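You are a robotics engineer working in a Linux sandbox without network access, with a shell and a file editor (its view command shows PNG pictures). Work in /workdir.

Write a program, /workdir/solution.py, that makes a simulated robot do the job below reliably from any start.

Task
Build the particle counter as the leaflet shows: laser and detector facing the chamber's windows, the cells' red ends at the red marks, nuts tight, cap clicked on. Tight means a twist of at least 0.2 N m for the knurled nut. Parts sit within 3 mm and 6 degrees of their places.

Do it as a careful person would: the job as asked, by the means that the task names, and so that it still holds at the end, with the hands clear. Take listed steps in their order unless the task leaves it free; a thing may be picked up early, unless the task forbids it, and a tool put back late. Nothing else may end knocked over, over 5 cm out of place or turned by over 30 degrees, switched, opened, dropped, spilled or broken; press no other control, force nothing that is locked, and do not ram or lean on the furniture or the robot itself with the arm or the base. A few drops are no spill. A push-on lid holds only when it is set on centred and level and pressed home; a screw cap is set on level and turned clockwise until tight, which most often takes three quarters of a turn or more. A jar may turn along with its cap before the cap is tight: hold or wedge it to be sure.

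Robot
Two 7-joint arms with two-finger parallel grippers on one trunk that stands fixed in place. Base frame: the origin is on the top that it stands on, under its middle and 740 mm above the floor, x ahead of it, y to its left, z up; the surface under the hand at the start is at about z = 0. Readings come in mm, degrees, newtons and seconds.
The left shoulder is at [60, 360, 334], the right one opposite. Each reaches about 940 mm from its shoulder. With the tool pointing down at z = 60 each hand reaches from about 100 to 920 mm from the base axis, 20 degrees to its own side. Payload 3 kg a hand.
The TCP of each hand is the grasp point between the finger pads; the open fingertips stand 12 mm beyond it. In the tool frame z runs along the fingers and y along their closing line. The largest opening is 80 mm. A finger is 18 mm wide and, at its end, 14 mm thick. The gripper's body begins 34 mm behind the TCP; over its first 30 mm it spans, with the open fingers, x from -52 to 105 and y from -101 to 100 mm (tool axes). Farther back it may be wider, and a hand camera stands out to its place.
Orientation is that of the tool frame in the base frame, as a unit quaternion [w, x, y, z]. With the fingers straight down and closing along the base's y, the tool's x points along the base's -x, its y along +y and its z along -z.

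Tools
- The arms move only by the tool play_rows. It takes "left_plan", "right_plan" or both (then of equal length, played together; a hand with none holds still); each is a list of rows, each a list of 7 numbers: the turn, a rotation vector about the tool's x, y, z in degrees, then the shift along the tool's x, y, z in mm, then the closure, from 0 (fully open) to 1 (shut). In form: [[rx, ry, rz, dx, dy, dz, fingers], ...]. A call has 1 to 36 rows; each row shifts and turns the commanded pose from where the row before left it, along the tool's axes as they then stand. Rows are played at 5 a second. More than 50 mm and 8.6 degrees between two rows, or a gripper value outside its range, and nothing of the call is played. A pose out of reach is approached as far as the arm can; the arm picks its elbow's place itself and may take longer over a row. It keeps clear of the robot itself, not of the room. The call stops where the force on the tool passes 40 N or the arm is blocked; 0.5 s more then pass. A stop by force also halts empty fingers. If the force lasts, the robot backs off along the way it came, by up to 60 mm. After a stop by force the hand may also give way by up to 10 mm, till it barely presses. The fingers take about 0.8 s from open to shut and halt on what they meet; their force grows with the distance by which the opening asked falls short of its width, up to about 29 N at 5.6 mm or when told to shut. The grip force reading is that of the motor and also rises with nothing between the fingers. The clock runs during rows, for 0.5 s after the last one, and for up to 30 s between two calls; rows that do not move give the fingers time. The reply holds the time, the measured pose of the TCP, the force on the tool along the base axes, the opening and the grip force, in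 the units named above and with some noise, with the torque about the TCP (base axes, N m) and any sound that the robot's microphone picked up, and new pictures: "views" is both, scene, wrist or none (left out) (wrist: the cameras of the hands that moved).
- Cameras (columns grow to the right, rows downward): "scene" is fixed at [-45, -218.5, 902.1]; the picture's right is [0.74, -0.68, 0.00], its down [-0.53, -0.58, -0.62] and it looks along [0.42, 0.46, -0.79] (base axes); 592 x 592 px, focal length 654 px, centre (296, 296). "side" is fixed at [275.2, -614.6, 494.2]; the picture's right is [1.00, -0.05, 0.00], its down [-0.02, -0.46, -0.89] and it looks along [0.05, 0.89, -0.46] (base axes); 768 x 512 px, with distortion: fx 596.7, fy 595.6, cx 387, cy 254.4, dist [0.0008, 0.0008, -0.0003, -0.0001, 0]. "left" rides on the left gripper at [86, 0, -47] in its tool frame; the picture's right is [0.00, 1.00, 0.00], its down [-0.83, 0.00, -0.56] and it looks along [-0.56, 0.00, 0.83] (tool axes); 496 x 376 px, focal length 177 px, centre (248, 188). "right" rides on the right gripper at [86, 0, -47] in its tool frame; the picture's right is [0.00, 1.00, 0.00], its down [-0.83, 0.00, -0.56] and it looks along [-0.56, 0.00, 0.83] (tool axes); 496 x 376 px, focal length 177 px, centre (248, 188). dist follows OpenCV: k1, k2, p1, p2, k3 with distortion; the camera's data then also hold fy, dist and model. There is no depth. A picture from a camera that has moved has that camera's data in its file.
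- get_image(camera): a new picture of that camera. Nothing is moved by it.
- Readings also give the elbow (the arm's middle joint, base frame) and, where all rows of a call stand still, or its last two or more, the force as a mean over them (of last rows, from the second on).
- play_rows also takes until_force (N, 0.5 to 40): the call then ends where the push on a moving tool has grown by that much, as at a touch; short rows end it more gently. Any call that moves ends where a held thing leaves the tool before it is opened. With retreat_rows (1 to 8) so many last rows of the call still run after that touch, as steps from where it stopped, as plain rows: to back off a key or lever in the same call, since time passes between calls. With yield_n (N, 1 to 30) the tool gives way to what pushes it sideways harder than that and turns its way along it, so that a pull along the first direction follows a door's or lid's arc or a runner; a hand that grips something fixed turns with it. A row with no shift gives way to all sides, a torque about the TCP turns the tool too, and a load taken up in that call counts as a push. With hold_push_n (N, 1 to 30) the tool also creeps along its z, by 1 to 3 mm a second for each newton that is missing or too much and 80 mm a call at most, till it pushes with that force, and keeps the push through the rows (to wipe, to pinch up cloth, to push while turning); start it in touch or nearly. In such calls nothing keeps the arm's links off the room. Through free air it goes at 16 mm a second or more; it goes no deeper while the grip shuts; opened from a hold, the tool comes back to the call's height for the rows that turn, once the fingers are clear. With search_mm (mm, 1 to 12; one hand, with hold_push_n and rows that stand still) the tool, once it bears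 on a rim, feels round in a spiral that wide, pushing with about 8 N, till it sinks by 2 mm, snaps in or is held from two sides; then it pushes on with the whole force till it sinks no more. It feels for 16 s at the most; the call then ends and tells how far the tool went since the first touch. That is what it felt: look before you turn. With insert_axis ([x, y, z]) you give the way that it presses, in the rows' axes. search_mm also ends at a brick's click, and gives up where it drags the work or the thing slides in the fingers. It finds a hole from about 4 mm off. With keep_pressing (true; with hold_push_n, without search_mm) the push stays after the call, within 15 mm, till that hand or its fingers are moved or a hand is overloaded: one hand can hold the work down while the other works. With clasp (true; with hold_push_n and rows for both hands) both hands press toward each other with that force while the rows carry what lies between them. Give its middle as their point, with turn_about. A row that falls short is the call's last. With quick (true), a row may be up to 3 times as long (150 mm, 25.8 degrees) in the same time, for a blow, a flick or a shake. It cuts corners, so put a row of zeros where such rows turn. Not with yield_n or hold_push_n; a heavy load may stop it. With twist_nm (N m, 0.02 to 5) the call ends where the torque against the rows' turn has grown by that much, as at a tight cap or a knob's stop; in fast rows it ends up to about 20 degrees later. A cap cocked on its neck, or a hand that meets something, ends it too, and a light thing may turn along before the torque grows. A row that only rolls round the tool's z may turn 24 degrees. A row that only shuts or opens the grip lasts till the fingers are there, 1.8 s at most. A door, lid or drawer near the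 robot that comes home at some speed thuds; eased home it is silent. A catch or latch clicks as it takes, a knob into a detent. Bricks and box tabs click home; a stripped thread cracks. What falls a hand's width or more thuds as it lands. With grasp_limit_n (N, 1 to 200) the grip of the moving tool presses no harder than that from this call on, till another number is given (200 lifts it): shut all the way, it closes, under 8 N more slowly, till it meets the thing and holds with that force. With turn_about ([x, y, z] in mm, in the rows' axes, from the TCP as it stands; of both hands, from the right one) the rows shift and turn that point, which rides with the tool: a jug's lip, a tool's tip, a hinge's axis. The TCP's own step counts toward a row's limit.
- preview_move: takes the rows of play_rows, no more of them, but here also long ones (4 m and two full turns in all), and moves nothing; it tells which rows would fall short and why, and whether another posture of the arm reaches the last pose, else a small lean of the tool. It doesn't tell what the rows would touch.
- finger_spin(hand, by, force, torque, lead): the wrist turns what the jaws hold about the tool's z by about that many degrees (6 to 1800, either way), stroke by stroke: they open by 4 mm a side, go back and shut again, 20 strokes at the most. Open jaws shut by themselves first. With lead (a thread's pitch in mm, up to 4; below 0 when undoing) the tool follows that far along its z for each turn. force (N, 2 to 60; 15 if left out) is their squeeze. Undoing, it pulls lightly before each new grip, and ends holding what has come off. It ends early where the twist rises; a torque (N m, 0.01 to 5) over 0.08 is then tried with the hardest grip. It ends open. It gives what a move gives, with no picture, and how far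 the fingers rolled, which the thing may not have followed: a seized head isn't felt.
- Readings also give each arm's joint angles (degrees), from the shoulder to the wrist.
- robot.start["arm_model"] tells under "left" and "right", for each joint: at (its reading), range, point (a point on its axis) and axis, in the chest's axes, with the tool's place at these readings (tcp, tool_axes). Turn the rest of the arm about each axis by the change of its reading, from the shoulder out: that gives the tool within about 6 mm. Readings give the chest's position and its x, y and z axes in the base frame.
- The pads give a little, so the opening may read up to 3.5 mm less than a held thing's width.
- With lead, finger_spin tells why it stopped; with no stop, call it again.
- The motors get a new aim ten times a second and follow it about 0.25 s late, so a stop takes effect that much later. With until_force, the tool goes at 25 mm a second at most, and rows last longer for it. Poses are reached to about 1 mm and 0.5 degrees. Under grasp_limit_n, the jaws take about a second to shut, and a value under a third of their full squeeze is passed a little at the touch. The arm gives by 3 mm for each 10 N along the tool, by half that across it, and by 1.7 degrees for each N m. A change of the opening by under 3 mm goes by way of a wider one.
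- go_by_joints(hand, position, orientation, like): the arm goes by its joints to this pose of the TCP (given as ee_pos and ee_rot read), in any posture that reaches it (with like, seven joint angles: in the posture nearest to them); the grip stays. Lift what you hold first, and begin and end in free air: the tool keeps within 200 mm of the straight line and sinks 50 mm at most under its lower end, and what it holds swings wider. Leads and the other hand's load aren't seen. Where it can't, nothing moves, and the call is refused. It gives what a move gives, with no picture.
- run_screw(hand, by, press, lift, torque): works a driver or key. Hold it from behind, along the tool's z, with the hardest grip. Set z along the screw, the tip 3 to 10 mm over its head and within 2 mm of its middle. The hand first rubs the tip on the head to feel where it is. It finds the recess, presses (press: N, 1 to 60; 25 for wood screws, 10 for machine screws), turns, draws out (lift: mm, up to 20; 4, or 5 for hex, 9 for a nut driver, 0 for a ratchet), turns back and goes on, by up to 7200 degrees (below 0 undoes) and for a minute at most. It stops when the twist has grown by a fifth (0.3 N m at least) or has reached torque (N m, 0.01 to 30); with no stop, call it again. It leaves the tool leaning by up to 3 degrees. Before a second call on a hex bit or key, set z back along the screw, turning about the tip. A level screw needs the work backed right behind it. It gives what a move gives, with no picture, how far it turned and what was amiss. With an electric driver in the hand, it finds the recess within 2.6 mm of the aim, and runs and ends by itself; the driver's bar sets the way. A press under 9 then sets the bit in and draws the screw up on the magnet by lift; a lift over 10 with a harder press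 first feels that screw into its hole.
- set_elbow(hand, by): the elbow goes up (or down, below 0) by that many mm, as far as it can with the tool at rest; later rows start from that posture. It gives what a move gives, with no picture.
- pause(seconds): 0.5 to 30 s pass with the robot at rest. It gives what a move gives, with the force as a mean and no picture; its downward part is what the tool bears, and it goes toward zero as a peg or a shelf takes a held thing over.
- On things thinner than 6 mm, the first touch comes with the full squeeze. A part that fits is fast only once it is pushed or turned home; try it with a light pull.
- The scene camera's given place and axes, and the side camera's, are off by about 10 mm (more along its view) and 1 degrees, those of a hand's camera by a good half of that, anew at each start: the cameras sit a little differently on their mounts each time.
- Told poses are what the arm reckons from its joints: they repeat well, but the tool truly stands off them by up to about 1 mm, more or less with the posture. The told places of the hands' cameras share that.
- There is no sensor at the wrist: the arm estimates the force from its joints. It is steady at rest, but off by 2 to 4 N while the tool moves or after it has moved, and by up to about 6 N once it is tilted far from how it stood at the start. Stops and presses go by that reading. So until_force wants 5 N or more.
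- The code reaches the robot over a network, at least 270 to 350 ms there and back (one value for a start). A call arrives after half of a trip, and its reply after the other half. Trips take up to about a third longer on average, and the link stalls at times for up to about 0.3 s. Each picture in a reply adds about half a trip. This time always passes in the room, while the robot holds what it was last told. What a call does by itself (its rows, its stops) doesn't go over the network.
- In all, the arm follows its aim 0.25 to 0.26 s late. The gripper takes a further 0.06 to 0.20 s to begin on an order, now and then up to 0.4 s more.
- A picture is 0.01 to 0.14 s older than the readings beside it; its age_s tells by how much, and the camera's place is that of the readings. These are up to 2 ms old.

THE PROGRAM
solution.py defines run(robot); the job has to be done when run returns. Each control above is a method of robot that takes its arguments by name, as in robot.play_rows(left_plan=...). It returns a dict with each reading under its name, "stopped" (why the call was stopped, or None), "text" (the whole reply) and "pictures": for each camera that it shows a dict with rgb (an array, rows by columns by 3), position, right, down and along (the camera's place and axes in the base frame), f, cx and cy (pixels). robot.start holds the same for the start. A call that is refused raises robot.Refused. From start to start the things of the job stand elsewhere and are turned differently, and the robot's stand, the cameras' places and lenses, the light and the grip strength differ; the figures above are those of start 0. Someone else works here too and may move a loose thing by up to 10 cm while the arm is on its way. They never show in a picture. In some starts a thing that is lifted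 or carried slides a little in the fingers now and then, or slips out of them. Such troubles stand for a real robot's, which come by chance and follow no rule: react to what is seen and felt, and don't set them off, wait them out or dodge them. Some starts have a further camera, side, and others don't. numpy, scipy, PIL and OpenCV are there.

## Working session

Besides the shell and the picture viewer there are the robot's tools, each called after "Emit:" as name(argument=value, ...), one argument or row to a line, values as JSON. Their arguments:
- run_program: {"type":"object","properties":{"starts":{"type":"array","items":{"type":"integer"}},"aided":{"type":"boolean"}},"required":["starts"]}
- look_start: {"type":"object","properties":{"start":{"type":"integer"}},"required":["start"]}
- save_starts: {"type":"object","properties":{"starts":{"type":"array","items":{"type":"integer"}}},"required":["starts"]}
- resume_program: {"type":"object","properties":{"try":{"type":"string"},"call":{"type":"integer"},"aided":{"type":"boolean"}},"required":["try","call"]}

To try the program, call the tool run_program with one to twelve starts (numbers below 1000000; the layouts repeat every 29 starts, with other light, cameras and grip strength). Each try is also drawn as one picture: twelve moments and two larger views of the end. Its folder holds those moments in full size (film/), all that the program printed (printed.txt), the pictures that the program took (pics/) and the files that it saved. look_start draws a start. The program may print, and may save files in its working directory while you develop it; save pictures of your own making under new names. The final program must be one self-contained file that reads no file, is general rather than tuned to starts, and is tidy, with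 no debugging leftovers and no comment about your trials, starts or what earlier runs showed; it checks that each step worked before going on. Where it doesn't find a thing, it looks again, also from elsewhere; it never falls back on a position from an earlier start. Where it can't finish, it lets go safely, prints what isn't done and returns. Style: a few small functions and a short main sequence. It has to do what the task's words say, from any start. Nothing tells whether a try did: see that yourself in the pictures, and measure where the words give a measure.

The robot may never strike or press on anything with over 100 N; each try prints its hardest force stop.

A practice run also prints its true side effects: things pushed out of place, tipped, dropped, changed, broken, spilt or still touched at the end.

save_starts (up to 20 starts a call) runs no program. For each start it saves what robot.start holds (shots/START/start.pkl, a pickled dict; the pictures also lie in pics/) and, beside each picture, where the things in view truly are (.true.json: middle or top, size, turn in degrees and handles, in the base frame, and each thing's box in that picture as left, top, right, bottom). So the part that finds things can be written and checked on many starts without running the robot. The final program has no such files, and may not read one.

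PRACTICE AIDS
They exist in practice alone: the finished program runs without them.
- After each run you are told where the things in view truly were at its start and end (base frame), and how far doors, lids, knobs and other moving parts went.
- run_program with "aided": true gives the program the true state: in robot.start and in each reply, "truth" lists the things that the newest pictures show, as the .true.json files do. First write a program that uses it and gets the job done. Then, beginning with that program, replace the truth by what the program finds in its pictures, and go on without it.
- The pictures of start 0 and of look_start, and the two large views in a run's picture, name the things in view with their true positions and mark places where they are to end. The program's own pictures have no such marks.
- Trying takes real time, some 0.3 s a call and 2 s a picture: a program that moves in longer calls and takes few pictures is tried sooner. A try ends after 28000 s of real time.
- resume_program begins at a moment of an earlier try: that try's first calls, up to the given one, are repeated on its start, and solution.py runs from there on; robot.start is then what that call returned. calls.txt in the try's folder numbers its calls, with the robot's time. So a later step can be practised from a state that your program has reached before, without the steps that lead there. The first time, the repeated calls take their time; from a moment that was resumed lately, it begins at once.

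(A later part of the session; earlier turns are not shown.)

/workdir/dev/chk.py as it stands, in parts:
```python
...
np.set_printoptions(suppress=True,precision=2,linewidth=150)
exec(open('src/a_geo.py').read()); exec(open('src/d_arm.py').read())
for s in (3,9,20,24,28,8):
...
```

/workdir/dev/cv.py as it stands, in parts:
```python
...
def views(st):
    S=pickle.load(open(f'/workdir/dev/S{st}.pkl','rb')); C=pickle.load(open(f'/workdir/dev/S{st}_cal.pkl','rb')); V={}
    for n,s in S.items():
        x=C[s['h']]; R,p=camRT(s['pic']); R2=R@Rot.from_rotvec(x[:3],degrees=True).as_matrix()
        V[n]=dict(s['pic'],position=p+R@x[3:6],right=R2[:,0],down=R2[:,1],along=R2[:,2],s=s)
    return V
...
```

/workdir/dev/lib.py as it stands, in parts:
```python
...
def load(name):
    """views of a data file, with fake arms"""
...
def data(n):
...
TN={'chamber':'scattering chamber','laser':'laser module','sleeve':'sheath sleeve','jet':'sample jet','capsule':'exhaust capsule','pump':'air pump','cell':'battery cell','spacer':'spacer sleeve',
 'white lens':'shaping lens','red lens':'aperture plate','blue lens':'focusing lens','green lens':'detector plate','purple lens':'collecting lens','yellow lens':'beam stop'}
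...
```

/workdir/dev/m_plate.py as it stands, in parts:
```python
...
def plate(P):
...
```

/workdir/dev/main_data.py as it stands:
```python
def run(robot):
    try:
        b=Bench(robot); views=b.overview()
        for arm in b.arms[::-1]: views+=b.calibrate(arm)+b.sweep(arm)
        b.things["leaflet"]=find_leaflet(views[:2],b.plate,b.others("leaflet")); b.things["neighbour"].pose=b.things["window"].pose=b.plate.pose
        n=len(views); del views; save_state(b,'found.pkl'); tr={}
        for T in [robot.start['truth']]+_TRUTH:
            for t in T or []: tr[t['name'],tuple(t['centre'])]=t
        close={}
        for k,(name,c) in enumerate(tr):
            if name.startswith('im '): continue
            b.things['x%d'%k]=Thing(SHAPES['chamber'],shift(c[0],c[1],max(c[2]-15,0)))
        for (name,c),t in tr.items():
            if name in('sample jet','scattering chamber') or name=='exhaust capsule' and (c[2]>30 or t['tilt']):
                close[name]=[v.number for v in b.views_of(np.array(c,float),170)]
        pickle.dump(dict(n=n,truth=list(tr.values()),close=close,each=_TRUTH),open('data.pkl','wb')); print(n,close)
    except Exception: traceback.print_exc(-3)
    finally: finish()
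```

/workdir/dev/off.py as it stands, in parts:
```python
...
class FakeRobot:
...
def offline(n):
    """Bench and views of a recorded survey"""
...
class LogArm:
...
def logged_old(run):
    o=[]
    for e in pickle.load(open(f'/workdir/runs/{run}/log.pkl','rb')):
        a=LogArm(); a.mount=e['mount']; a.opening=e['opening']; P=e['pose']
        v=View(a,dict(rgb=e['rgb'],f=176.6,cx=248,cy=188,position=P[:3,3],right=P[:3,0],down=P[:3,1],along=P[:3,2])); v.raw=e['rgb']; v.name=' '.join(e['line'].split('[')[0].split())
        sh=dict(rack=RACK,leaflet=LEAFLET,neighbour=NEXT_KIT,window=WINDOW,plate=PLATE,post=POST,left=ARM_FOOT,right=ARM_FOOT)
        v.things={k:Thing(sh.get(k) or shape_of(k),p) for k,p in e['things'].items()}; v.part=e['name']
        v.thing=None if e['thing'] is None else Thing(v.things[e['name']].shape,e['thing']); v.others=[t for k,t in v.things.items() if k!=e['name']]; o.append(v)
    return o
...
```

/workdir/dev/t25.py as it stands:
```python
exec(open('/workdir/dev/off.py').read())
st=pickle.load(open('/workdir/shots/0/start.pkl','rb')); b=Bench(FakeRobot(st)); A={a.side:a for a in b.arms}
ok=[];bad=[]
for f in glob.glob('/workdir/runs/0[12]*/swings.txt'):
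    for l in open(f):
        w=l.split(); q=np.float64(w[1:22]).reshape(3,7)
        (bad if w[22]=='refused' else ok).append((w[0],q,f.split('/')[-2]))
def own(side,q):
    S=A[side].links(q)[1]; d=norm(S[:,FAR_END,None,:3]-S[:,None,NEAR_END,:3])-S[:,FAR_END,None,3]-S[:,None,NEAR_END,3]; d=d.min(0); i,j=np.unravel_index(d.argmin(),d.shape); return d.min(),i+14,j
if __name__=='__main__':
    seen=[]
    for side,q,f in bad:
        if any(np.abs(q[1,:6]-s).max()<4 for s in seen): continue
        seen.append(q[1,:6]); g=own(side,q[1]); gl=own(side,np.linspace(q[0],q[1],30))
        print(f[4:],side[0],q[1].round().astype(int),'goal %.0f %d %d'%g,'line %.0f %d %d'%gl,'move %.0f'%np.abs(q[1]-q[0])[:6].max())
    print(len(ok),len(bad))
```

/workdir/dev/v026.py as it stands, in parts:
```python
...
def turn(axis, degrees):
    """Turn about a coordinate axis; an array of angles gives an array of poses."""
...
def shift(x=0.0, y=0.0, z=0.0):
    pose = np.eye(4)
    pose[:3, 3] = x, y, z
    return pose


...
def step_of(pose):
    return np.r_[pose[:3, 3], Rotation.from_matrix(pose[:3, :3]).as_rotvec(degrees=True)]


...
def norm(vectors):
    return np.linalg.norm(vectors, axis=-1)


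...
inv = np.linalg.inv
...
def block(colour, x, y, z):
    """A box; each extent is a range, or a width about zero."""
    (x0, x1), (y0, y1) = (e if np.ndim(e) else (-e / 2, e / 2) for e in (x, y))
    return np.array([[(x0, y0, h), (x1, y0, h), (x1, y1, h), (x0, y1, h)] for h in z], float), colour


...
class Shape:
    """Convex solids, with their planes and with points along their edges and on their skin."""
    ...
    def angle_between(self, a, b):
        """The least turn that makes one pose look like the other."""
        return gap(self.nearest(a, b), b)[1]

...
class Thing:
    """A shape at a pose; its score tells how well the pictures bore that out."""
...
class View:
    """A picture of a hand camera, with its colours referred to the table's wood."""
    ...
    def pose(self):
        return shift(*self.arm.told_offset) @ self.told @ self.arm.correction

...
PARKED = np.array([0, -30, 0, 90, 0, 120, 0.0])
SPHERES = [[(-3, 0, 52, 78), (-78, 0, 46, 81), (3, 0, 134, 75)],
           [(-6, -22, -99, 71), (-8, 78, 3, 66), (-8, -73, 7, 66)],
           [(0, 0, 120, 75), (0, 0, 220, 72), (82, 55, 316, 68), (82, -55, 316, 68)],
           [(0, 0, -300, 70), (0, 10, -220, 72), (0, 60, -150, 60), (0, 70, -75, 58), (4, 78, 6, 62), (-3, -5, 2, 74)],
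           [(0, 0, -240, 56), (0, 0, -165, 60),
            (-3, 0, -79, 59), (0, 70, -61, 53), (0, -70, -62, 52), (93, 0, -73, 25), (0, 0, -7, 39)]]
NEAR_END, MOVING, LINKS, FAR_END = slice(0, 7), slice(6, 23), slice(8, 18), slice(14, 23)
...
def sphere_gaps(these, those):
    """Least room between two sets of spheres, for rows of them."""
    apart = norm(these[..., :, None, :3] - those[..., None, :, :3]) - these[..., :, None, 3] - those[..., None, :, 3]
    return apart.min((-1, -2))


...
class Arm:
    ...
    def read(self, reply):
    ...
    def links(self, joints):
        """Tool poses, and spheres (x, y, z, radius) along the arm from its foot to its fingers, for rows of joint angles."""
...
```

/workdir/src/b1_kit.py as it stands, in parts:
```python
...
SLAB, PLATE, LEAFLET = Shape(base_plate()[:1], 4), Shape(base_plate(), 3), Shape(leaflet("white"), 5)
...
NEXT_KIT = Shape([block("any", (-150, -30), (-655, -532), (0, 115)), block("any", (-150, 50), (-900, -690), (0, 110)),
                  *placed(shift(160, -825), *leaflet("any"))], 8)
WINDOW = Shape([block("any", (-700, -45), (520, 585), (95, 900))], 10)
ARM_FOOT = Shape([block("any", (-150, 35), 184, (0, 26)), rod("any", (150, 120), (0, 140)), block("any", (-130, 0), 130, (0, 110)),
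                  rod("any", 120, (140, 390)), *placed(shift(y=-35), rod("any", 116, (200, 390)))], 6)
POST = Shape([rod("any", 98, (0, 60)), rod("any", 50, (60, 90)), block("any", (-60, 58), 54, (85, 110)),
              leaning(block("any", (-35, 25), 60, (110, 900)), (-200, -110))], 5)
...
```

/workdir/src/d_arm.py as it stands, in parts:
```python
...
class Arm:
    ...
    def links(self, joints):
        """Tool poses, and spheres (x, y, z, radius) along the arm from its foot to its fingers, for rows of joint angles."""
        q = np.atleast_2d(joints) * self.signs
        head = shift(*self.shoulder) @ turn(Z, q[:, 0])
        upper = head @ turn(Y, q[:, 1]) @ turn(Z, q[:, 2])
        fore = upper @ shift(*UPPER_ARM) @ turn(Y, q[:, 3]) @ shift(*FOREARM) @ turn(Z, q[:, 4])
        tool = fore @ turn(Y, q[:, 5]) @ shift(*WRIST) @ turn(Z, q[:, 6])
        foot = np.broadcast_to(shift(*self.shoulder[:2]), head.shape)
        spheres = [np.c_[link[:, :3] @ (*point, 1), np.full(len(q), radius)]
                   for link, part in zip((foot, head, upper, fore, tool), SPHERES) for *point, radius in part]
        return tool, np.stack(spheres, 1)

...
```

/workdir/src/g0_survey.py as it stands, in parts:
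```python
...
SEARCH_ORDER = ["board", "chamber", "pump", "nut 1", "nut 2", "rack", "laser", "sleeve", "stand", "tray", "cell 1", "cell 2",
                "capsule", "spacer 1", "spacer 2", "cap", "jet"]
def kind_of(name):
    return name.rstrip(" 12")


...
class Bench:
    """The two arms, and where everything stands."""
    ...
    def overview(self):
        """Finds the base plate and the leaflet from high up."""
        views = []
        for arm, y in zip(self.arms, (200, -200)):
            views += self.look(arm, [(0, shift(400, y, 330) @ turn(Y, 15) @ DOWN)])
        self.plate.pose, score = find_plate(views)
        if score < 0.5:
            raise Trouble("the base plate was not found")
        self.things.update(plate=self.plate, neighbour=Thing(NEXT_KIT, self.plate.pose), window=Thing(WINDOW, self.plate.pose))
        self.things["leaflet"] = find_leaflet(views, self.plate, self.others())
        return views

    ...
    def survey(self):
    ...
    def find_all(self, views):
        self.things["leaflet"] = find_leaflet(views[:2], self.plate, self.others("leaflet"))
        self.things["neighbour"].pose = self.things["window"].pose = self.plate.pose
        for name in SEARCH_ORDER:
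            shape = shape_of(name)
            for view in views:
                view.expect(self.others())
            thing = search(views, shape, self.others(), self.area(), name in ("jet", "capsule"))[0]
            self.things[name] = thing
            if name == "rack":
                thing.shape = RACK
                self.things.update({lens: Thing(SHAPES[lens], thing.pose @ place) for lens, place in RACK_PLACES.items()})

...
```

```bash
cd /workdir && cat > dev/t26.py <<'E'
__name__='x'
exec(open('/workdir/dev/t25.py').read())
tree=cKDTree(POST.points)
def post(side,q):
    S=A[side].links(q)[1][0]; d=tree.query(S[:,:3])[0]-S[:,3]; k=d.argmin(); return d[k],k,S[k,:3].round()
for L,name in((bad,'bad'),(ok,'ok')):
    seen=[];R=[]
    for side,q,f in L:
        g=q[1] if name=='bad' else q[2]
        if any(np.abs(g[:6]-s).max()<5 for s in seen) or own(side,g)[0]<12: continue
        p=post(side,g)
        if p[0]<(130 if name=='bad' else 75): seen.append(g[:6]); R.append((p,f,side,g))
    for p,f,side,g in sorted(R,key=lambda r:r[0][0])[:22]: print(name,f[9:],side[0],g[:5].round().astype(int),'%.0f %d'%p[:2],p[2].astype(int))
E
python dev/t26.py | cut -c1-120
```

```text
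bad 15 r [ 13  50  64 144 -74] -39 19 [-32  43 175]
bad 15 l [ 65   8  19 151  17] -16 22 [ 81 -28  96]
bad 15 l [ 26   9  60 161  36] -8 22 [ 89 -16  95]
bad 16 l [ 28 -36  66 166  58] 1 20 [ 62 -14 208]
bad 13 l [ 63  14  22 142 -13] 6 20 [ 73 -46 162]
bad 15 l [ 92   9  -8 150   4] 7 19 [ 94  -3 159]
bad 13 l [103  18 -18 147 -13] 9 15 [ 83   4 262]
bad 13 l [ 87   2   0 145  -6] 20 15 [ 75 -13 371]
bad 13 r [142 -58 -89 165 -63] 22 20 [ 89 -17 177]
bad 19 l [ 73  27   8 146 -16] 23 15 [106  11 210]
bad 15 r [ 62  35  15 126  -6] 38 14 [ 83  95 220]
bad 15 l [  2  10  70 162 147] 42 14 [ 68 105 291]
bad 13 l [ 93  31 -17 116  15] 42 9 [ 18 117 555]
bad 19 l [  27   53   60  122 -116] 48 16 [  49 -119  287]
bad 13 l [-34  38  88 162 -78] 52 19 [145 -22 168]
bad 15 r [ 66  33  12 123  -5] 52 14 [ 82 113 239]
bad 19 r [  56   29   21  121 -130] 53 16 [ 93  85 272]
bad 15 r [ 21  53  60 131   9] 54 14 [ 90  97 290]
bad 13 l [ -25   15   77  167 -100] 54 19 [164  33 123]
bad 23 l [-41  84  94 170 -75] 55 21 [113  66 151]
bad 23 l [-30  81  98 163 -67] 56 21 [103  26 177]
bad 13 l [  30   44   52  122 -114] 56 16 [  71 -113  288]
ok 19 r [ -29  -18  109  151 -142] -28 19 [ 39 -22 174]
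ok 19 l [ -4 -44  90 159  57] -26 20 [ 23  55 161]
ok 19 r [-18  44  73 164 145] -19 22 [ 61 -46  88]
ok 19 l [ 66  18  12 158 -17] -15 19 [ 32 -64 164]
ok 19 r [-15  35  77 162 -51] -14 22 [ 83 -32  91]
ok 19 l [ 62   3  23 160  -5] -13 22 [ 83 -14 100]
ok 19 l [ -8  18  74 162 -54] -13 19 [ 80 -33 142]
ok 15 r [  -9  -20   96  156 -134] -10 20 [ 50 -52 174]
ok 19 r [ -28  -12  106  159 -145] -9 19 [ 43 -65 159]
ok 19 r [   8   13   50  160 -108] -9 19 [ 47 -65 143]
ok 19 r [ 17  35  60 143 -34] -8 20 [ 90  22 139]
ok 9 r [124 -15 -43 163 -20] -5 19 [ 46 -58 215]
ok 19 l [ 50  12  26 147  43] -5 22 [ 90 -39 100]
ok 19 r [ 14  28  59 151   3] -4 19 [102  -7 132]
ok 13 r [  6  24  66 155 -25] -2 19 [ 89 -27 150]
ok 9 r [ 13  81  96 129 -72] -2 14 [ 35  30 403]
ok 19 l [ 35   7  38 161  96] -2 22 [95 15 88]
ok 19 r [-26  48  74 164 143] -2 22 [ 79 -57  93]
ok 13 r [ 45   7  24 160  49] -0 19 [109  -1 121]
ok 19 l [-15  21  78 162 -56] 0 19 [ 99 -29 144]
ok 15 l [ 46  18  36 143  31] 0 19 [100 -21 142]
ok 15 l [ 61  11  22 147  12] 2 22 [ 92 -50  95]
```

```bash
cd /workdir && cat > dev/t26.py <<'E'
__name__='x'
exec(open('/workdir/dev/t25.py').read())
tree=cKDTree(POST.points)
other={s:A[{'left':'right','right':'left'}[s]].links(PARKED)[1] for s in A}
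def desc(side,g):
    S=A[side].links(g)[1]; d=norm(S[0,FAR_END,None,:3]-S[0,None,NEAR_END,:3])-S[0,FAR_END,None,3]-S[0,None,NEAR_END,3]
    d2=norm(S[0,10:14,None,:3]-S[0,None,:3,:3])-S[0,10:14,None,3]-S[0,None,:3,3]
    p=tree.query(S[0,:,:3])[0]-S[0,:,3]
    return 'own %.0f fore %.0f post %.0f other %.0f'%(d.min(),d2.min(),p.min(),sphere_gaps(S,other[side])[0]),S[0,14,:3].round().astype(int),S[0,15,:3].round().astype(int),S[0,22,:3].round().astype(int)
seen=[]
for L,name in((bad,'bad'),(ok,'ok')):
  for side,q,f in L:
    g=q[1] if name=='bad' else q[2]
    if f[:3]<'026' or abs(g[4])<55 or g[3]<156 or any(np.abs(g[:6]-s).max()<5 and n==name for s,n in seen) or name=='bad' and np.abs(q[1]-q[0])[:6].max()>30: continue
    seen.append((g[:6],name)); print(name,f[9:],side[0],g.round().astype(int),*desc(side,g))
E
python dev/t26.py | cut -c1-150 | head -60
```

```text
bad 30 l [-88  56  86 164 -83  56  -7] own 54 fore 246 post 231 other 479 [401 355 295] [322 330 303] [351 251 102]
bad 30 l [-87  44  87 165 -77  45  91] own 52 fore 249 post 231 other 478 [397 358 295] [319 329 303] [351 251 102]
bad 21 l [ 69 -48 -91 168 -80  48  53] own 31 fore 235 post 231 other 495 [362 466 295] [296 415 303] [351 350 102]
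bad 21 l [ 66 -38 -86 165 -88  38  54] own 45 fore 267 post 231 other 491 [378 475 329] [310 428 318] [399 377 127]
bad 21 l [ 53 -42 -68 165 -84  40  43] own 56 fore 293 post 226 other 475 [373 476 398] [309 427 375] [431 387 199]
bad 21 l [ 64 -42 -90 168 -77  44  47] own 30 fore 236 post 231 other 489 [349 492 295] [290 433 303] [351 375 102]
bad 29 l [-93  56  99 162 -70  61 -89] own 65 fore 272 post 231 other 482 [411 361 351] [335 327 359] [373 253 157]
bad 23 l [ -30   81   98  163  -67  106 -151] own 60 fore 232 post 56 other 205 [222  55 350] [164 110 374] [131 134 157]
bad 23 l [ -41   84   94  170  -75  107 -155] own 21 fore 200 post 55 other 246 [232 103 327] [170 155 349] [142 175 130]
bad 33 l [ 63 -31 -82 163 -96  30  55] own 59 fore 290 post 231 other 487 [394 470 355] [322 435 330] [430 386 149]
bad 16 l [ 28 -36  66 166  58  54  27] own 32 fore 194 post 1 other 179 [ 97 160 352] [ 44  97 367] [ 70  56 154]
bad 32 l [ 58 -41 -77 166 -80  41  48] own 42 fore 271 post 231 other 481 [367 478 353] [303 425 344] [400 376 155]
bad 32 l [ 55 -56 -77 169 -70  59  43] own 28 fore 248 post 229 other 477 [342 491 346] [285 430 354] [351 376 152]
bad 32 l [ 51 -46 -70 167 -75  46  43] own 43 fore 276 post 225 other 473 [354 488 377] [295 430 367] [397 391 179]
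bad 11 l [-115   86  101  168  -78   88   53] own 33 fore 218 post 224 other 473 [364 463 373] [295 416 380] [351 350 177]
bad 11 l [-107   76   94  163  -72   88   49] own 59 fore 233 post 231 other 483 [395 450 328] [329 405 349] [333 348 136]
bad 11 l [-108   80   99  163  -70   94   60] own 61 fore 236 post 231 other 481 [394 455 354] [327 409 374] [333 355 161]
bad 11 l [-113   88  111  165  -69   93   73] own 51 fore 241 post 226 other 475 [364 463 424] [295 416 431] [351 351 227]
bad 11 l [-88  49  87 164 -80  50 -93] own 52 fore 248 post 231 other 472 [399 356 295] [320 329 303] [351 251 102]
ok 30 l [ 45 -52 -67 169 -61  57  33] own 35 fore 259 post 219 other 466 [323 512 371] [278 442 379] [351 400 177]
ok 30 l [-84  49  86 158 -75  52  -3] own 90 fore 275 post 231 other 488 [435 361 307] [359 328 316] [395 254 113]
ok 30 l [-83  43  87 158 -72  47  66] own 88 fore 282 post 231 other 483 [432 360 310] [357 325 317] [397 251 116]
ok 30 l [-94  55  99 162 -69  60 -89] own 65 fore 273 post 231 other 482 [410 362 351] [335 327 359] [373 253 157]
ok 6 r [-33 -42  79 167  59  58 -25] own 42 fore 252 post 54 other 285 [ 261 -111  324] [ 249 -192  340] [ 290 -213  126]
ok 6 r [ -14    1   20  160 -145  -20   68] own 49 fore 196 post 200 other 438 [ 316 -401  292] [ 347 -325  309] [ 271 -252  122]
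ok 6 l [  50    8   -5  156  -63   11 -163] own 173 fore 291 post 116 other 270 [353 123 302] [273 141 286] [305  57  89]
ok 21 l [ 33 -45 -66 167 -56  52  17] own 50 fore 271 post 209 other 454 [293 574 371] [269 494 379] [351 474 177]
ok 21 l [ 74 -44 -66 167 -55  51  59] own 49 fore 269 post 231 other 442 [374 362 370] [303 318 378] [351 250 176]
ok 21 l [  57  -14  -72  157 -112   11   57] own 94 fore 319 post 231 other 480 [428 438 385] [353 435 347] [457 371 170]
ok 21 l [ 62 -28 -81 162 -95  27  55] own 61 fore 292 post 231 other 486 [395 471 356] [324 436 331] [431 386 150]
ok 21 l [ 74 -38 -91 162 -69  42  55] own 63 fore 267 post 231 other 501 [390 481 306] [332 421 314] [393 366 113]
ok 21 l [  54  -62  -60  168  -55   69 -122] own 48 fore 277 post 228 other 476 [341 464 416] [285 403 424] [350 349 222]
ok 21 l [ 65 -44 -79 167 -56  57  41] own 42 fore 248 post 231 other 490 [360 466 321] [309 403 341] [333 350 130]
ok 12 l [ -71   15   89  157  143  -26 -128] own 39 fore 219 post 231 other 421 [293 211 321] [353 268 323] [299 333 125]
ok 12 l [ -84   14  102  163  143  -23 -143] own 11 fore 197 post 231 other 414 [259 219 316] [321 275 317] [267 341 120]
ok 31 l [  6   2  23 163 146 -22 -43] own 13 fore 185 post 199 other 378 [235 187 284] [304 232 298] [269 343 118]
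ok 18 r [ -95   86  117  166  -59   95 -123] own 20 fore 213 post 230 other 413 [ 219 -307  451] [ 297 -337  452] [ 303 -255  247]
ok 18 l [ 40  18 -56 159 -91  25  34] own 98 fore 270 post 214 other 461 [409 469 276] [329 446 265] [355 519  62]
ok 18 l [-82 -41  67 167  56  47  -7] own 25 fore 190 post 131 other 330 [229 459 359] [305 427 367] [335 506 166]
ok 18 l [ 126   17  -77  162   57   -4 -185] own 25 fore 171 post 110 other 341 [242 234 284] [254 152 293] [415 165 150]
ok 14 l [ -39    9   77  164  152  -29 -173] own 12 fore 191 post 172 other 331 [197 152 293] [270 192 293] [211 305 119]
ok 14 l [  62    9  -70  163 -147  -27   -5] own 18 fore 242 post 231 other 479 [383 350 290] [323 408 291] [234 324 114]
ok 34 r [-104   88  120  166  -57   98 -130] own 23 fore 217 post 230 other 453 [ 216 -333  460] [ 289 -373  462] [ 306 -299  255]
ok 23 l [ -24   66   89  160  -59  103 -136] own 78 fore 245 post 60 other 189 [226  47 287] [165  89 326] [134 177 125]
ok 23 l [  -3    9   70  164  152  -26 -171] own 15 fore 190 post 56 other 270 [ 81 111 288] [165 114 288] [163 236 111]
ok 23 r [  16   12   30  163 -130  -12 -144] own 45 fore 144 post 41 other 313 [ 237 -242  239] [ 238 -161  256] [ 115 -127   83]
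ok 36 l [-35 -47  68 167  58  53 -19] own 25 fore 194 post 43 other 323 [245 296 370] [273 218 378] [351 250 177]
ok 7 l [ -71   12   86  162  146  -21 -118] own 22 fore 198 post 231 other 426 [276 224 304] [331 286 305] [269 345 108]
ok 7 l [-63  13  79 159 145 -22 -32] own 32 fore 207 post 231 other 427 [289 219 305] [346 280 306] [286 340 109]
ok 7 l [ -60   13   40  156  146  -28 -183] own 40 fore 200 post 231 other 470 [338 382 272] [349 465 275] [225 489 100]
ok 7 l [-106   11   82  163  144  -19  -71] own 17 fore 188 post 231 other 484 [303 391 296] [309 475 297] [223 483 100]
ok 7 l [-106   11   75  161  146  -19   80] own 36 fore 197 post 231 other 484 [310 428 296] [302 511 297] [217 507 100]
ok 7 l [-112   13   83  162  140  -22 -172] own 32 fore 192 post 228 other 476 [303 415 300] [307 498 301] [220 506 104]
ok 7 l [-29   7  21 161 138 -21 -32] own 24 fore 174 post 215 other 443 [300 331 267] [339 403 279] [248 481 100]
ok 35 l [ 29   6  26 160 144 -24 -31] own 17 fore 188 post 112 other 289 [148 119 276] [230 128 287] [242 249 109]
ok 35 r [ 40  -2  24 164 143 -19 -67] own 41 fore 259 post 132 other 290 [ 258 -102  323] [ 178 -122  309] [ 234 -216  124]
ok 16 r [ 104  -17  -77  164  140  -25 -115] own 9 fore 254 post 230 other 429 [ 367 -257  318] [ 289 -230  319] [ 256 -307  121]
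ok 16 r [ -21    1    2  162 -145  -22 -132] own 25 fore 189 post 204 other 440 [ 267 -501  288] [ 327 -446  304] [ 279 -341  122]
ok 16 l [  98    4  -29  158 -135  -12  -79] own 118 fore 285 post 13 other 172 [136   5 317] [166  82 303] [ 76  76 107]
ok 16 l [  92    4  -27  161 -124  -13   75] own 97 fore 276 post 16 other 204 [175  25 309] [181 107 294] [ 79  78 107]
```

```bash
cd /workdir && cat > dev/t26.py <<'E'
__name__='x'
exec(open('/workdir/dev/t25.py').read())
def sv(side,g):
    T=A[side].links(g+np.vstack([np.zeros(7),0.01*np.eye(7)]))[0]; J=np.array([step_of(inv(T[0])@t) for t in T[1:]]).T/0.01; J[:3]/=17.45*.3
    return np.linalg.svd(J)[1][-1]
B=[];O=[]
for L,R in((bad,B),(ok,O)):
  seen=[]
  for side,q,f in L:
    if f[:3]<'026' or L is bad and np.abs(q[1]-q[0])[:6].max()>30 or any(np.abs(q[1][:6]-s).max()<3 for s in seen): continue
    seen.append(q[1][:6]); R.append((sv(side,q[1]),own(side,q[1])[0],*q[1]))
B=np.array(sorted(B));O=np.array(sorted(O))
print('bad',B[:,0].round(3)); print('ok',O[:40,0].round(3),len(O))
E
python dev/t26.py | cut -c1-250 | head -60
```

```text
bad [0.23 0.26 0.28 0.29 0.31 0.31 0.31 0.33 0.33 0.34 0.34 0.37 0.38 0.38 0.39 0.41 0.42 0.42 0.43 0.44 0.45 0.46 0.46 0.47 0.47]
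ok [0.   0.05 0.05 0.06 0.08 0.08 0.08 0.1  0.1  0.1  0.1  0.1  0.11 0.11 0.11 0.11 0.11 0.11 0.12 0.12 0.12 0.12 0.12 0.12 0.12 0.12 0.12 0.12 0.12 0.13 0.13 0.13 0.13
 0.13 0.13 0.13 0.13 0.13 0.14 0.14] 768
```

```bash
cd /workdir && cat > dev/t26.py <<'E'
__name__='x'
exec(open('/workdir/dev/t25.py').read())
S0=copy.deepcopy(SPHERES); print([a.signs for a in b.arms])
for mirror in (1,-1):
  SPHERES[:]=[[(x,y*mirror,z,r) for x,y,z,r in p] for p in S0]
  for arm in('left','right'):
    B=[];O=[]
    for L,R in((bad,B),(ok,O)):
      seen=[]
      for side,q,f in L:
        if side!=arm or L is bad and np.abs(q[1]-q[0])[:6].max()>30 or q[1,3]<155 or any(np.abs(q[1][:6]-s).max()<3 for s in seen): continue
        seen.append(q[1][:6]); R.append(own(side,q[1 if L is bad else 2])[0])
    e=[-99,-10,0,5,10,15,20,25,30,40,60,999]; print(mirror,arm,'bad',np.histogram(B,e)[0],'ok',np.histogram(O,e)[0])
E
python dev/t26.py | cut -c1-250 | head -60
```

```text
[array([-1.,  1., -1.,  1., -1.,  1., -1.]), array([1., 1., 1., 1., 1., 1., 1.])]
1 left bad [10  9  3  0  0  2  1  2  4 14  9] ok [  6   5   4  10  12  12  19  15  33  60 309]
1 right bad [29 21 10 11  5  1  1  0  0  0  0] ok [  0   3   5  11  15  16  23  25  40  71 168]
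-1 left bad [13 12  8  7  3  7  1  0  0  1  2] ok [  0   1   2   9   7  24  22  22  31  67 300]
-1 right bad [22 10  5  5  3  5  3  5  7 13  0] ok [  5   7   3  12  16  16  11  11  37  74 185]
```

```bash
cd /workdir && cat > dev/sub.py <<'E'
def sub(f,a,b):
    s=open(f).read(); assert s.count(a)==1,(f,a,s.count(a)); open(f,'w').write(s.replace(a,b))
E
python - <<'E'
exec(open('dev/sub.py').read())
sub('src/b1_kit.py','''WINDOW = Shape([block("any", (-700, -45), (520, 585), (95, 900))], 10)
''','')
sub('src/g0_survey.py',''', window=Thing(WINDOW, self.plate.pose))''',''')''')
sub('src/g0_survey.py',''' = self.things["window"].pose''','')
for f in('dev/off.py','dev/logger.py'):
    s=open(f).read().replace(',window=WINDOW',''); open(f,'w').write(s)
sub('dev/main_data.py','''=b.things["window"].pose''','')
sub('src/d_arm.py','''        spheres = [np.c_[link[:, :3] @ (*point, 1), np.full(len(q), radius)]
                   for link, part in zip((foot, head, upper, fore, tool), SPHERES) for *point, radius in part]
''','''        spheres = [np.c_[link[:, :3] @ (x, y * self.signs[0], z, 1), np.full(len(q), radius)]
                   for link, part in zip((foot, head, upper, fore, tool), SPHERES) for x, y, z, radius in part]
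''')
import pickle,glob
for f in glob.glob('runs/027*/found.pkl'):
    S=pickle.load(open(f,'rb')); S['things'].pop('window'); pickle.dump(S,open(f,'wb'))
E
grep -n "ARM_FOOT" src/*.py | cut -c1-200; ./mk.sh dev/logger.py dev/main_data.py
```

```text
src/b1_kit.py:70:ARM_FOOT = Shape([block("any", (-150, 35), 184, (0, 26)), rod("any", (150, 120), (0, 140)), block("any", (-130, 0), 130, (0, 110)),
src/g0_survey.py:26:                       **{arm.side: Thing(ARM_FOOT, shift(*arm.shoulder[:2])) for arm in self.arms}}
1771 solution.py
```

Emit:
run_program(
  starts=[44,48,49,53,55,59],
  aided=true,
)

```text
start 44: the program ran to its end; ended at 156 s after 70 calls; force stops 0; side effects: none; picture: runs/028_start44/film.png
truly, at the start (base frame, mm): focusing lens middle [345.0, 397.0, 31.0], turned -89.0 degrees; aperture plate middle [346.0, 343.0, 31.0], turned -89.0 degrees; shaping lens middle [347.0, 289.0, 31.0], turned -89.0 degrees; beam stop middle [345.0, 424.0, 31.0], turned -89.0 degrees; collecting lens middle [346.0, 316.0, 31.0], turned -89.0 degrees; detector plate middle [346.0, 370.0, 31.0], turned -89.0 degrees; laser module middle [160.0, -87.0, 18.0], turned -93.0 degrees; scattering chamber middle [137.0, 164.0, 23.0], turned 113.0 degrees; sheath sleeve middle [238.0, 244.0, 12.0], turned -108.0 degrees; sample jet middle [390.0, 27.0, 28.0], turned 20.0 degrees; exhaust capsule middle [463.0, 355.0, 28.0], turned 33.0 degrees; air pump middle [412.0, -222.0, 22.0], turned 2.0 degrees; battery cell middle [339.0, -319.0, 9.0], turned -116.0 degrees; battery cell middle [283.0, -215.0, 16.0], turned 90.0 degrees; spacer sleeve middle [344.0, -151.0, 7.0], turned 108.0 degrees; spacer sleeve middle [447.0, 242.0, 7.0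], turned -68.0 degrees
truly, at the end (base frame, mm): focusing lens middle [345.0, 397.0, 31.0], turned -89.0 degrees; aperture plate middle [346.0, 343.0, 31.0], turned -89.0 degrees; shaping lens middle [347.0, 289.0, 31.0], turned -89.0 degrees; beam stop middle [345.0, 424.0, 31.0], turned -89.0 degrees; collecting lens middle [346.0, 316.0, 31.0], turned -89.0 degrees; detector plate middle [346.0, 370.0, 31.0], turned -89.0 degrees; laser module middle [160.0, -87.0, 18.0], turned -93.0 degrees; scattering chamber middle [137.0, 164.0, 23.0], turned 113.0 degrees; sheath sleeve middle [238.0, 244.0, 12.0], turned -108.0 degrees; sample jet middle [390.0, 27.0, 28.0], turned 20.0 degrees; exhaust capsule middle [463.0, 355.0, 28.0], turned 33.0 degrees; air pump middle [412.0, -222.0, 22.0], turned 2.0 degrees; battery cell middle [339.0, -319.0, 9.0], turned -116.0 degrees; battery cell middle [283.0, -215.0, 16.0], turned 90.0 degrees; spacer sleeve middle [344.0, -151.0, 7.0], turned 108.0 degrees; spacer sleeve middle [447.0, 242.0, 7.0], turned -68.0 degrees
26 {'scattering chamber': [26, 27, 28], 'sample jet': [29, 30, 31]}
real 105 s, cpu 7 s

start 48: the program ran to its end; ended at 178 s after 76 calls; force stops 0; side effects: none; picture: runs/028_start48/film.png
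truly, at the start (base frame, mm): focusing lens middle [326.0, 358.0, 31.0], turned -115.0 degrees; aperture plate middle [304.0, 309.0, 31.0], turned -115.0 degrees; shaping lens middle [281.0, 259.0, 31.0], turned -115.0 degrees; beam stop middle [337.0, 382.0, 31.0], turned -115.0 degrees; collecting lens middle [292.0, 284.0, 31.0], turned -115.0 degrees; detector plate middle [315.0, 333.0, 31.0], turned -115.0 degrees; laser module middle [284.0, 494.0, 18.0], turned 63.0 degrees; scattering chamber middle [135.0, 134.0, 23.0], turned 81.0 degrees; sheath sleeve middle [235.0, 58.0, 12.0], turned 57.0 degrees; sample jet middle [493.0, 117.0, 20.0], turned 9.0 degrees; exhaust capsule middle [453.0, -57.0, 36.0], turned -17.0 degrees; air pump middle [236.0, -163.0, 22.0], turned -94.0 degrees; battery cell middle [180.0, -231.0, 9.0], turned -179.0 degrees; battery cell middle [302.0, -274.0, 16.0], turned 76.0 degrees; spacer sleeve middle [329.0, -178.0, 7.0], turned 122.0 degrees; spacer sleeve middle [403.0, -165.0, 7.0], turned 40.0 degrees
truly, at the end (base frame, mm): focusing lens middle [326.0, 358.0, 31.0], turned -115.0 degrees; aperture plate middle [304.0, 309.0, 31.0], turned -115.0 degrees; shaping lens middle [281.0, 259.0, 31.0], turned -115.0 degrees; beam stop middle [337.0, 382.0, 31.0], turned -115.0 degrees; collecting lens middle [292.0, 284.0, 31.0], turned -115.0 degrees; detector plate middle [315.0, 333.0, 31.0], turned -115.0 degrees; laser module middle [284.0, 494.0, 18.0], turned 63.0 degrees; scattering chamber middle [135.0, 134.0, 23.0], turned 81.0 degrees; sheath sleeve middle [235.0, 58.0, 12.0], turned 57.0 degrees; sample jet middle [493.0, 117.0, 20.0], turned 9.0 degrees; exhaust capsule middle [453.0, -57.0, 36.0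], turned -17.0 degrees; air pump middle [236.0, -163.0, 22.0], turned -94.0 degrees; battery cell middle [180.0, -231.0, 9.0], turned -179.0 degrees; battery cell middle [302.0, -274.0, 16.0], turned 76.0 degrees; spacer sleeve middle [329.0, -178.0, 7.0], turned 122.0 degrees; spacer sleeve middle [403.0, -165.0, 7.0], turned 40.0 degrees
25 {'scattering chamber': [25, 26, 27], 'sample jet': [28, 29, 30], 'exhaust capsule': [31, 32, 33]}
real 115 s, cpu 8 s

start 49: the program ran to its end; ended at 177 s after 78 calls; force stops 0; side effects: none; picture: runs/028_start49/film.png
truly, at the start (base frame, mm): focusing lens middle [352.0, 280.0, 31.0], turned -89.0 degrees; aperture plate middle [353.0, 226.0, 31.0], turned -89.0 degrees; shaping lens middle [353.0, 172.0, 31.0], turned -89.0 degrees; beam stop middle [352.0, 307.0, 31.0], turned -89.0 degrees; collecting lens middle [353.0, 199.0, 31.0], turned -89.0 degrees; detector plate middle [352.0, 253.0, 31.0], turned -89.0 degrees; laser module middle [104.0, 97.0, 18.0], turned -89.0 degrees; scattering chamber middle [159.0, 198.0, 23.0], turned -76.0 degrees; sheath sleeve middle [493.0, -178.0, 12.0], turned 137.0 degrees; sample jet middle [288.0, 251.0, 20.0], turned -1.0 degrees; exhaust capsule middle [325.0, -151.0, 36.0], turned -128.0 degrees; air pump middle [435.0, -273.0, 22.0], turned -18.0 degrees; battery cell middle [340.0, -359.0, 9.0], turned 73.0 degrees; battery cell middle [344.0, -463.0, 9.0], turned -29.0 degrees; spacer sleeve middle [168.0, 26.0, 7.0], turned 8.0 degrees; spacer sleeve middle [250.0, 264.0, 7.0], turned -61.0 degrees
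truly, at the end (base frame, mm): focusing lens middle [352.0, 280.0, 31.0], turned -89.0 degrees; aperture plate middle [353.0, 226.0, 31.0], turned -89.0 degrees; shaping lens middle [353.0, 172.0, 31.0], turned -89.0 degrees; beam stop middle [352.0, 307.0, 31.0], turned -89.0 degrees; collecting lens middle [353.0, 199.0, 31.0], turned -89.0 degrees; detector plate middle [352.0, 253.0, 31.0], turned -89.0 degrees; laser module middle [104.0, 97.0, 18.0], turned -89.0 degrees; scattering chamber middle [159.0, 198.0, 23.0], turned -76.0 degrees; sheath sleeve middle [493.0, -178.0, 12.0], turned 137.0 degrees; sample jet middle [288.0, 251.0, 20.0], turned -1.0 degrees; exhaust capsule middle [325.0, -151.0, 36.0], turned -128.0 degrees; air pump middle [435.0, -273.0, 22.0], turned -18.0 degrees; battery cell middle [340.0, -359.0, 9.0], turned 73.0 degrees; battery cell middle [344.0, -463.0, 9.0], turned -29.0 degrees; spacer sleeve middle [168.0, 26.0, 7.0], turned 8.0 degrees; spacer sleeve middle [250.0, 264.0, 7.0], turned -61.0 degrees
26 {'scattering chamber': [26, 27, 28], 'sample jet': [29, 30, 31], 'exhaust capsule': [32, 33, 34]}
real 111 s, cpu 9 s

start 53: the program ran to its end; ended at 146 s after 68 calls; force stops 0; side effects: none; picture: runs/028_start53/film.png
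truly, at the start (base frame, mm): focusing lens middle [379.0, 263.0, 31.0], turned -95.0 degrees; aperture plate middle [375.0, 209.0, 31.0], turned -95.0 degrees; shaping lens middle [370.0, 156.0, 31.0], turned -95.0 degrees; beam stop middle [381.0, 290.0, 31.0], turned -95.0 degrees; collecting lens middle [373.0, 182.0, 31.0], turned -95.0 degrees; detector plate middle [377.0, 236.0, 31.0], turned -95.0 degrees; laser module middle [407.0, 427.0, 18.0], turned -112.0 degrees; scattering chamber middle [183.0, 183.0, 23.0], turned -29.0 degrees; sheath sleeve middle [530.0, 207.0, 12.0], turned 1.0 degrees; sample jet middle [451.0, 190.0, 20.0], turned -17.0 degrees; exhaust capsule middle [243.0, 175.0, 28.0], turned -102.0 degrees; air pump middle [487.0, -116.0, 22.0], turned 64.0 degrees; battery cell middle [325.0, -326.0, 13.0], turned 18.0 degrees; battery cell middle [401.0, -406.0, 9.0], turned 70.0 degrees; spacer sleeve middle [485.0, -199.0, 7.0], turned -87.0 degrees; spacer sleeve middle [357.0, -393.0, 7.0], turned 160.0 degrees
truly, at the end (base frame, mm): focusing lens middle [379.0, 263.0, 31.0], turned -95.0 degrees; aperture plate middle [375.0, 209.0, 31.0], turned -95.0 degrees; shaping lens middle [370.0, 156.0, 31.0], turned -95.0 degrees; beam stop middle [381.0, 290.0, 31.0], turned -95.0 degrees; collecting lens middle [373.0, 182.0, 31.0], turned -95.0 degrees; detector plate middle [377.0, 236.0, 31.0], turned -95.0 degrees; laser module middle [407.0, 427.0, 18.0], turned -112.0 degrees; scattering chamber middle [183.0, 183.0, 23.0], turned -29.0 degrees; sheath sleeve middle [530.0, 207.0, 12.0], turned 1.0 degrees; sample jet middle [451.0, 190.0, 20.0], turned -17.0 degrees; exhaust capsule middle [243.0, 175.0, 28.0],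 turned -102.0 degrees; air pump middle [487.0, -116.0, 22.0], turned 64.0 degrees; battery cell middle [325.0, -326.0, 13.0], turned 18.0 degrees; battery cell middle [401.0, -406.0, 9.0], turned 70.0 degrees; spacer sleeve middle [485.0, -199.0, 7.0], turned -87.0 degrees; spacer sleeve middle [357.0, -393.0, 7.0], turned 160.0 degrees
25 {'scattering chamber': [25, 26, 27], 'sample jet': [28, 29, 30]}
real 102 s, cpu 7 s

start 55: the program ran to its end; ended at 171 s after 75 calls; force stops 0; side effects: none; picture: runs/028_start55/film.png
truly, at the start (base frame, mm): focusing lens middle [299.0, 347.0, 31.0], turned -94.0 degrees; aperture plate middle [296.0, 293.0, 31.0], turned -94.0 degrees; shaping lens middle [293.0, 239.0, 31.0], turned -94.0 degrees; beam stop middle [301.0, 374.0, 31.0], turned -94.0 degrees; collecting lens middle [294.0, 266.0, 31.0], turned -94.0 degrees; detector plate middle [298.0, 320.0, 31.0], turned -94.0 degrees; laser module middle [221.0, -8.0, 18.0], turned -121.0 degrees; scattering chamber middle [127.0, 208.0, 23.0], turned 100.0 degrees; sheath sleeve middle [426.0, 459.0, 12.0], turned -117.0 degrees; sample jet middle [217.0, -138.0, 20.0], turned -121.0 degrees; exhaust capsule middle [160.0, 50.0, 28.0], turned 106.0 degrees; air pump middle [354.0, -315.0, 22.0], turned -32.0 degrees; battery cell middle [416.0, -219.0, 9.0], turned 168.0 degrees; battery cell middle [254.0, -362.0, 9.0], turned -61.0 degrees; spacer sleeve middle [273.0, -180.0, 7.0], turned -141.0 degrees; spacer sleeve middle [374.0, 204.0, 7.0], turned -86.0 degrees
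truly, at the end (base frame, mm): focusing lens middle [299.0, 347.0, 31.0], turned -94.0 degrees; aperture plate middle [296.0, 293.0, 31.0], turned -94.0 degrees; shaping lens middle [293.0, 239.0, 31.0], turned -94.0 degrees; beam stop middle [301.0, 374.0, 31.0], turned -94.0 degrees; collecting lens middle [294.0, 266.0, 31.0], turned -94.0 degrees; detector plate middle [298.0, 320.0, 31.0], turned -94.0 degrees; laser module middle [221.0, -8.0, 18.0], turned -121.0 degrees; scattering chamber middle [127.0, 208.0, 23.0], turned 100.0 degrees; sheath sleeve middle [426.0, 459.0, 12.0], turned -117.0 degrees; sample jet middle [217.0, -138.0, 20.0], turned -121.0 degrees; exhaust capsule middle [160.0, 50.0, 28.0], turned 106.0 degrees; air pump middle [354.0, -315.0, 22.0], turned -32.0 degrees; battery cell middle [416.0, -219.0, 9.0], turned 168.0 degrees; battery cell middle [254.0, -362.0, 9.0], turned -61.0 degrees; spacer sleeve middle [273.0, -180.0, 7.0], turned -141.0 degrees; spacer sleeve middle [374.0, 204.0, 7.0], turned -86.0 degrees
24 {'scattering chamber': [24, 25, 26, 27], 'sample jet': [28, 29, 30]}
real 106 s, cpu 10 s

start 59: the program ran to its end; ended at 179 s after 74 calls; force stops 0; side effects: none; picture: runs/028_start59/film.png
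truly, at the start (base frame, mm): focusing lens middle [357.0, 592.0, 31.0], turned -100.0 degrees; aperture plate middle [347.0, 539.0, 31.0], turned -100.0 degrees; shaping lens middle [338.0, 486.0, 31.0], turned -100.0 degrees; beam stop middle [362.0, 619.0, 31.0], turned -100.0 degrees; collecting lens middle [343.0, 512.0, 31.0], turned -100.0 degrees; detector plate middle [352.0, 566.0, 31.0], turned -100.0 degrees; laser module middle [147.0, 553.0, 18.0], turned 123.0 degrees; scattering chamber middle [263.0, 698.0, 23.0], turned -64.0 degrees; sheath sleeve middle [494.0, 518.0, 12.0], turned -45.0 degrees; sample jet middle [367.0, 132.0, 28.0], turned -106.0 degrees; exhaust capsule middle [197.0, 256.0, 28.0], turned -103.0 degrees; air pump middle [537.0, -17.0, 22.0], turned 116.0 degrees; battery cell middle [113.0, 116.0, 9.0], turned 90.0 degrees; battery cell middle [361.0, 36.0, 9.0], turned -156.0 degrees; spacer sleeve middle [428.0, 30.0, 7.0], turned 14.0 degrees; spacer sleeve middle [463.0, 95.0, 7.0], turned 55.0 degrees
truly, at the end (base frame, mm): focusing lens middle [357.0, 592.0, 31.0], turned -100.0 degrees; aperture plate middle [347.0, 539.0, 31.0], turned -100.0 degrees; shaping lens middle [338.0, 486.0, 31.0], turned -100.0 degrees; beam stop middle [362.0, 619.0, 31.0], turned -100.0 degrees; collecting lens middle [343.0, 512.0, 31.0], turned -100.0 degrees; detector plate middle [352.0, 566.0, 31.0], turned -100.0 degrees; laser module middle [147.0, 553.0, 18.0], turned 123.0 degrees; scattering chamber middle [263.0, 698.0, 23.0], turned -64.0 degrees; sheath sleeve middle [494.0, 518.0, 12.0], turned -45.0 degrees; sample jet middle [367.0, 132.0, 28.0], turned -106.0 degrees; exhaust capsule middle [197.0, 256.0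, 28.0], turned -103.0 degrees; air pump middle [537.0, -17.0, 22.0], turned 116.0 degrees; battery cell middle [113.0, 116.0, 9.0], turned 90.0 degrees; battery cell middle [361.0, 36.0, 9.0], turned -156.0 degrees; spacer sleeve middle [428.0, 30.0, 7.0], turned 14.0 degrees; spacer sleeve middle [463.0, 95.0, 7.0], turned 55.0 degrees
25 {'scattering chamber': [25, 26, 27], 'sample jet': [28, 29, 30]}
real 120 s, cpu 11 s
```

```bash
cd /workdir && mkdir -p dev/D && cat > dev/mkdata.py <<'E'
exec(open('/workdir/dev/off.py').read())
def pack(v): return dict(png=cv2.imencode('.png',np.uint8(v.raw))[1],pose=v.pose,mount=v.arm.mount,opening=v.opening,f=v.focal,t=0)
def save(key,start,views,n,things,close={}):
    pickle.dump(dict(start=start,views=views,n=n,plate=things['plate'],leaflet=things['leaflet'],close=close),open(f'/workdir/dev/D/{key}.pkl','wb')); print(key,n,len(views),end='; ')
L=lambda f:pickle.load(open('/workdir/runs/'+f,'rb'))
for r in sorted(glob.glob('/workdir/runs/02[78]_*')):
    r=r.split('/')[-1]; s=int(r[9:]); d=L(r+'/data.pkl'); save(f'{s%29:02}_{s}',s,L(r+'/views.pkl'),d['n'],L(r+'/found.pkl')['things'],d['close'])
for s in(6,12,14,16): save(f'{s:02}_{s}',s,L(f'026_start{s}/views.pkl')[:26],26,L(f'026_start{s}/found.pkl')['things'])
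for s in(2,5,9,13): save(f'{s:02}_{s}',s,L(f'018_start{s}/views.pkl')[:26],26,L(f'018_start{s}/survey.pkl')['things'])
for s in(7,11,18,21,22,23,25,27):
    r=f'026_start{s}'; n=int([l for l in open(f'/workdir/runs/{r}/log.txt') if ' found ' in l][0].split()[-1]); S=L(r+'/found.pkl'); o=[]
    for f in sorted(glob.glob(f'/workdir/runs/{r}/pics/*.json')):
        k,side=f.split('/')[-1][:-5].split('_')
        if side not in('left','right') or int(k)==0 or len(o)>=n: continue
        d=S['arms'][side=='right']; a=LogArm(); a.told_offset=d['told_offset']; a.correction=d['correction']; a.mount=d['told_mount']@d['correction']; a.opening=80
        p=json.load(open(f)); p['rgb']=cv2.imread(f[:-4]+'png')[...,::-1].copy(); v=View(a,p); v.raw=p['rgb']; o.append(pack(v))
    save(f'{s:02}_{s}',s,o,n,S['things'])
for s in(1,3,8,10,17,28):
    b,V,tr=offline(f'E{s}'); save(f'{s:02}_{s}',s,[pack(v) for v in V],len(V),{k:t.pose for k,t in b.things.items()})
E
python dev/mkdata.py; cat >> dev/off.py <<'E'
def truth_of(start):
    tr={}
    for f in glob.glob(f'/workdir/shots/{start%29}/**/*.true.json',recursive=True):
        j=json.load(open(f)); j=j if isinstance(j,list) else j.get('things')
        for t in j: tr[t['name'],tuple(t['centre'])]=t
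    return list(tr.values())
def dataset(key):
    D=pickle.load(open(f'/workdir/dev/D/{key}.pkl','rb')); V=[]
    for k,e in enumerate(D['views']):
        a=LogArm(); a.mount=e['mount']; a.opening=e['opening']; P=e['pose']; rgb=cv2.imdecode(e['png'],1)
        v=View(a,dict(rgb=rgb,f=e['f'],cx=248,cy=188,position=P[:3,3],right=P[:3,0],down=P[:3,1],along=P[:3,2])); v.raw=rgb; v.name=f'{key}:{k}'; V.append(v)
    b=Bench(FakeRobot(pickle.load(open(f"/workdir/shots/{D['start']%29}/start.pkl",'rb')))); b.plate.pose=D['plate']
    b.things.update(plate=b.plate,neighbour=Thing(NEXT_KIT,b.plate.pose),leaflet=Thing(LEAFLET,D['leaflet']))
    for a in b.arms: a.joints=PARKED
    return b,V[:D['n']],truth_of(D['start']),{k:[V[i] for i in c] for k,c in D['close'].items()}
KEYS=[f.split('/')[-1][:-4] for f in sorted(glob.glob('/workdir/dev/D/*_*.pkl'))]
E
mkdir -p dev/F; cat > dev/t27.py <<'E'
"""find_all on the data set; prints what is wrong or weak"""
exec(open('/workdir/dev/off.py').read())
def log(*a,**k): pass
from multiprocessing import Pool
def one(key):
    b,V,tr,close=dataset(key); t0=time.process_time(); b.find_all(V); txt=[]
    pickle.dump({k:(t.pose,t.score) for k,t in b.things.items()},open(f'/workdir/dev/F/{key}.pkl','wb'))
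    for name in SEARCH_ORDER:
        th=b.things[name]; T=[t for t in tr if t['name']==TN.get(kind_of(name))]; s=f'{name[:4]}{name[-1] if name[-1] in "12" else ""} {th.score*100:.0f}'
        if T:
            t=min(T,key=lambda t:norm(th.middle-t['centre'])); e=norm(th.middle-t['centre']); tilt=np.degrees(np.arccos(np.clip(th.pose[2,2],-1,1)))
            a=0 if t['tilt'] or name[:4]=='cell' and abs(t['centre'][2]-9)>1 else th.shape.angle_between(th.pose,shift(*t['centre'])@turn(Z,t['yaw']+90))
            if e>3 or a>8 or (name[:4]!='cell' and name[:4]!='spac' and abs(tilt-t['tilt'])>10): txt.append(s+' !e%.0f a%.0f'%(e,a)); continue
        if th.score<0.35: txt.append(s)
    return f'{key} {time.process_time()-t0:.0f}s '+' | '.join(txt)
if __name__=='__main__':
    with Pool(2) as p:
        for l in p.imap(one,[k for k in KEYS if len(sys.argv)<2 or k in sys.argv]): print(l,flush=True)
E
timeout 570 python dev/t27.py
```

```text
00_29 23 29; 01_30 23 28; 02_31 25 33; 03_32 25 31; 04_33 25 31; 05_34 25 31; 06_35 25 34; 07_36 25 31; 15_44 26 32; 19_48 25 34; 20_49 26 35; 24_53 25 31; 26_55 24 31; 01_59 25 31; 06_6 26 26; 12_12 26 26; 14_14 26 26; 16_16 26 26; 02_2 26 26; 05_5 26 26; 09_9 26 26; 13_13 26 26; 07_7 26 26; 11_11 22 22; 18_18 26 26; 21_21 25 25; 22_22 26 26; 23_23 26 26; 25_25 26 26; 27_27 26 26; 01_1 25 25; 03_3 24 24; 08_8 26 26; 10_10 26 26; 17_17 26 26; 28_28 26 26; 00_29 45s lase 36 !e4 a48 | jet 33
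01_1 46s jet 26
01_30 43s stan 25 | tray 34 | spac1 68 !e1 a9 | jet 37 !e276 a0
01_59 45s cham 30 | jet 25
02_2 46s stan 29 | tray 33 | caps 30
02_31 45s caps 31
03_3 33s 
03_32 33s jet 40 !e5 a14
04_33 33s jet 33
05_34 36s jet 27
05_5 35s jet 32
06_35 36s jet 42 !e0 a180
06_6 34s 
07_36 35s cham 15 !e668 a52 | tray -12 | jet 31 !e543 a30
07_7 34s jet 2 !e486 a45
08_8 34s 
09_9 35s 
10_10 36s cham 44 !e3 a0
11_11 34s jet 28
12_12 35s jet -6 !e290 a0
13_13 37s 
14_14 37s jet 35 !e1 a180
15_44 36s slee 30 | jet 27 !e340 a0
16_16 37s cham 15 !e517 a6 | tray -12 | spac2 68 !e1 a13 | jet 20 !e245 a90
17_17 40s caps 33
18_18 39s 
19_48 39s jet 32
20_49 42s caps 32
Still running in the background as job /tmp/bash_jobs.1000/de5574939137 (pid 28885).
```

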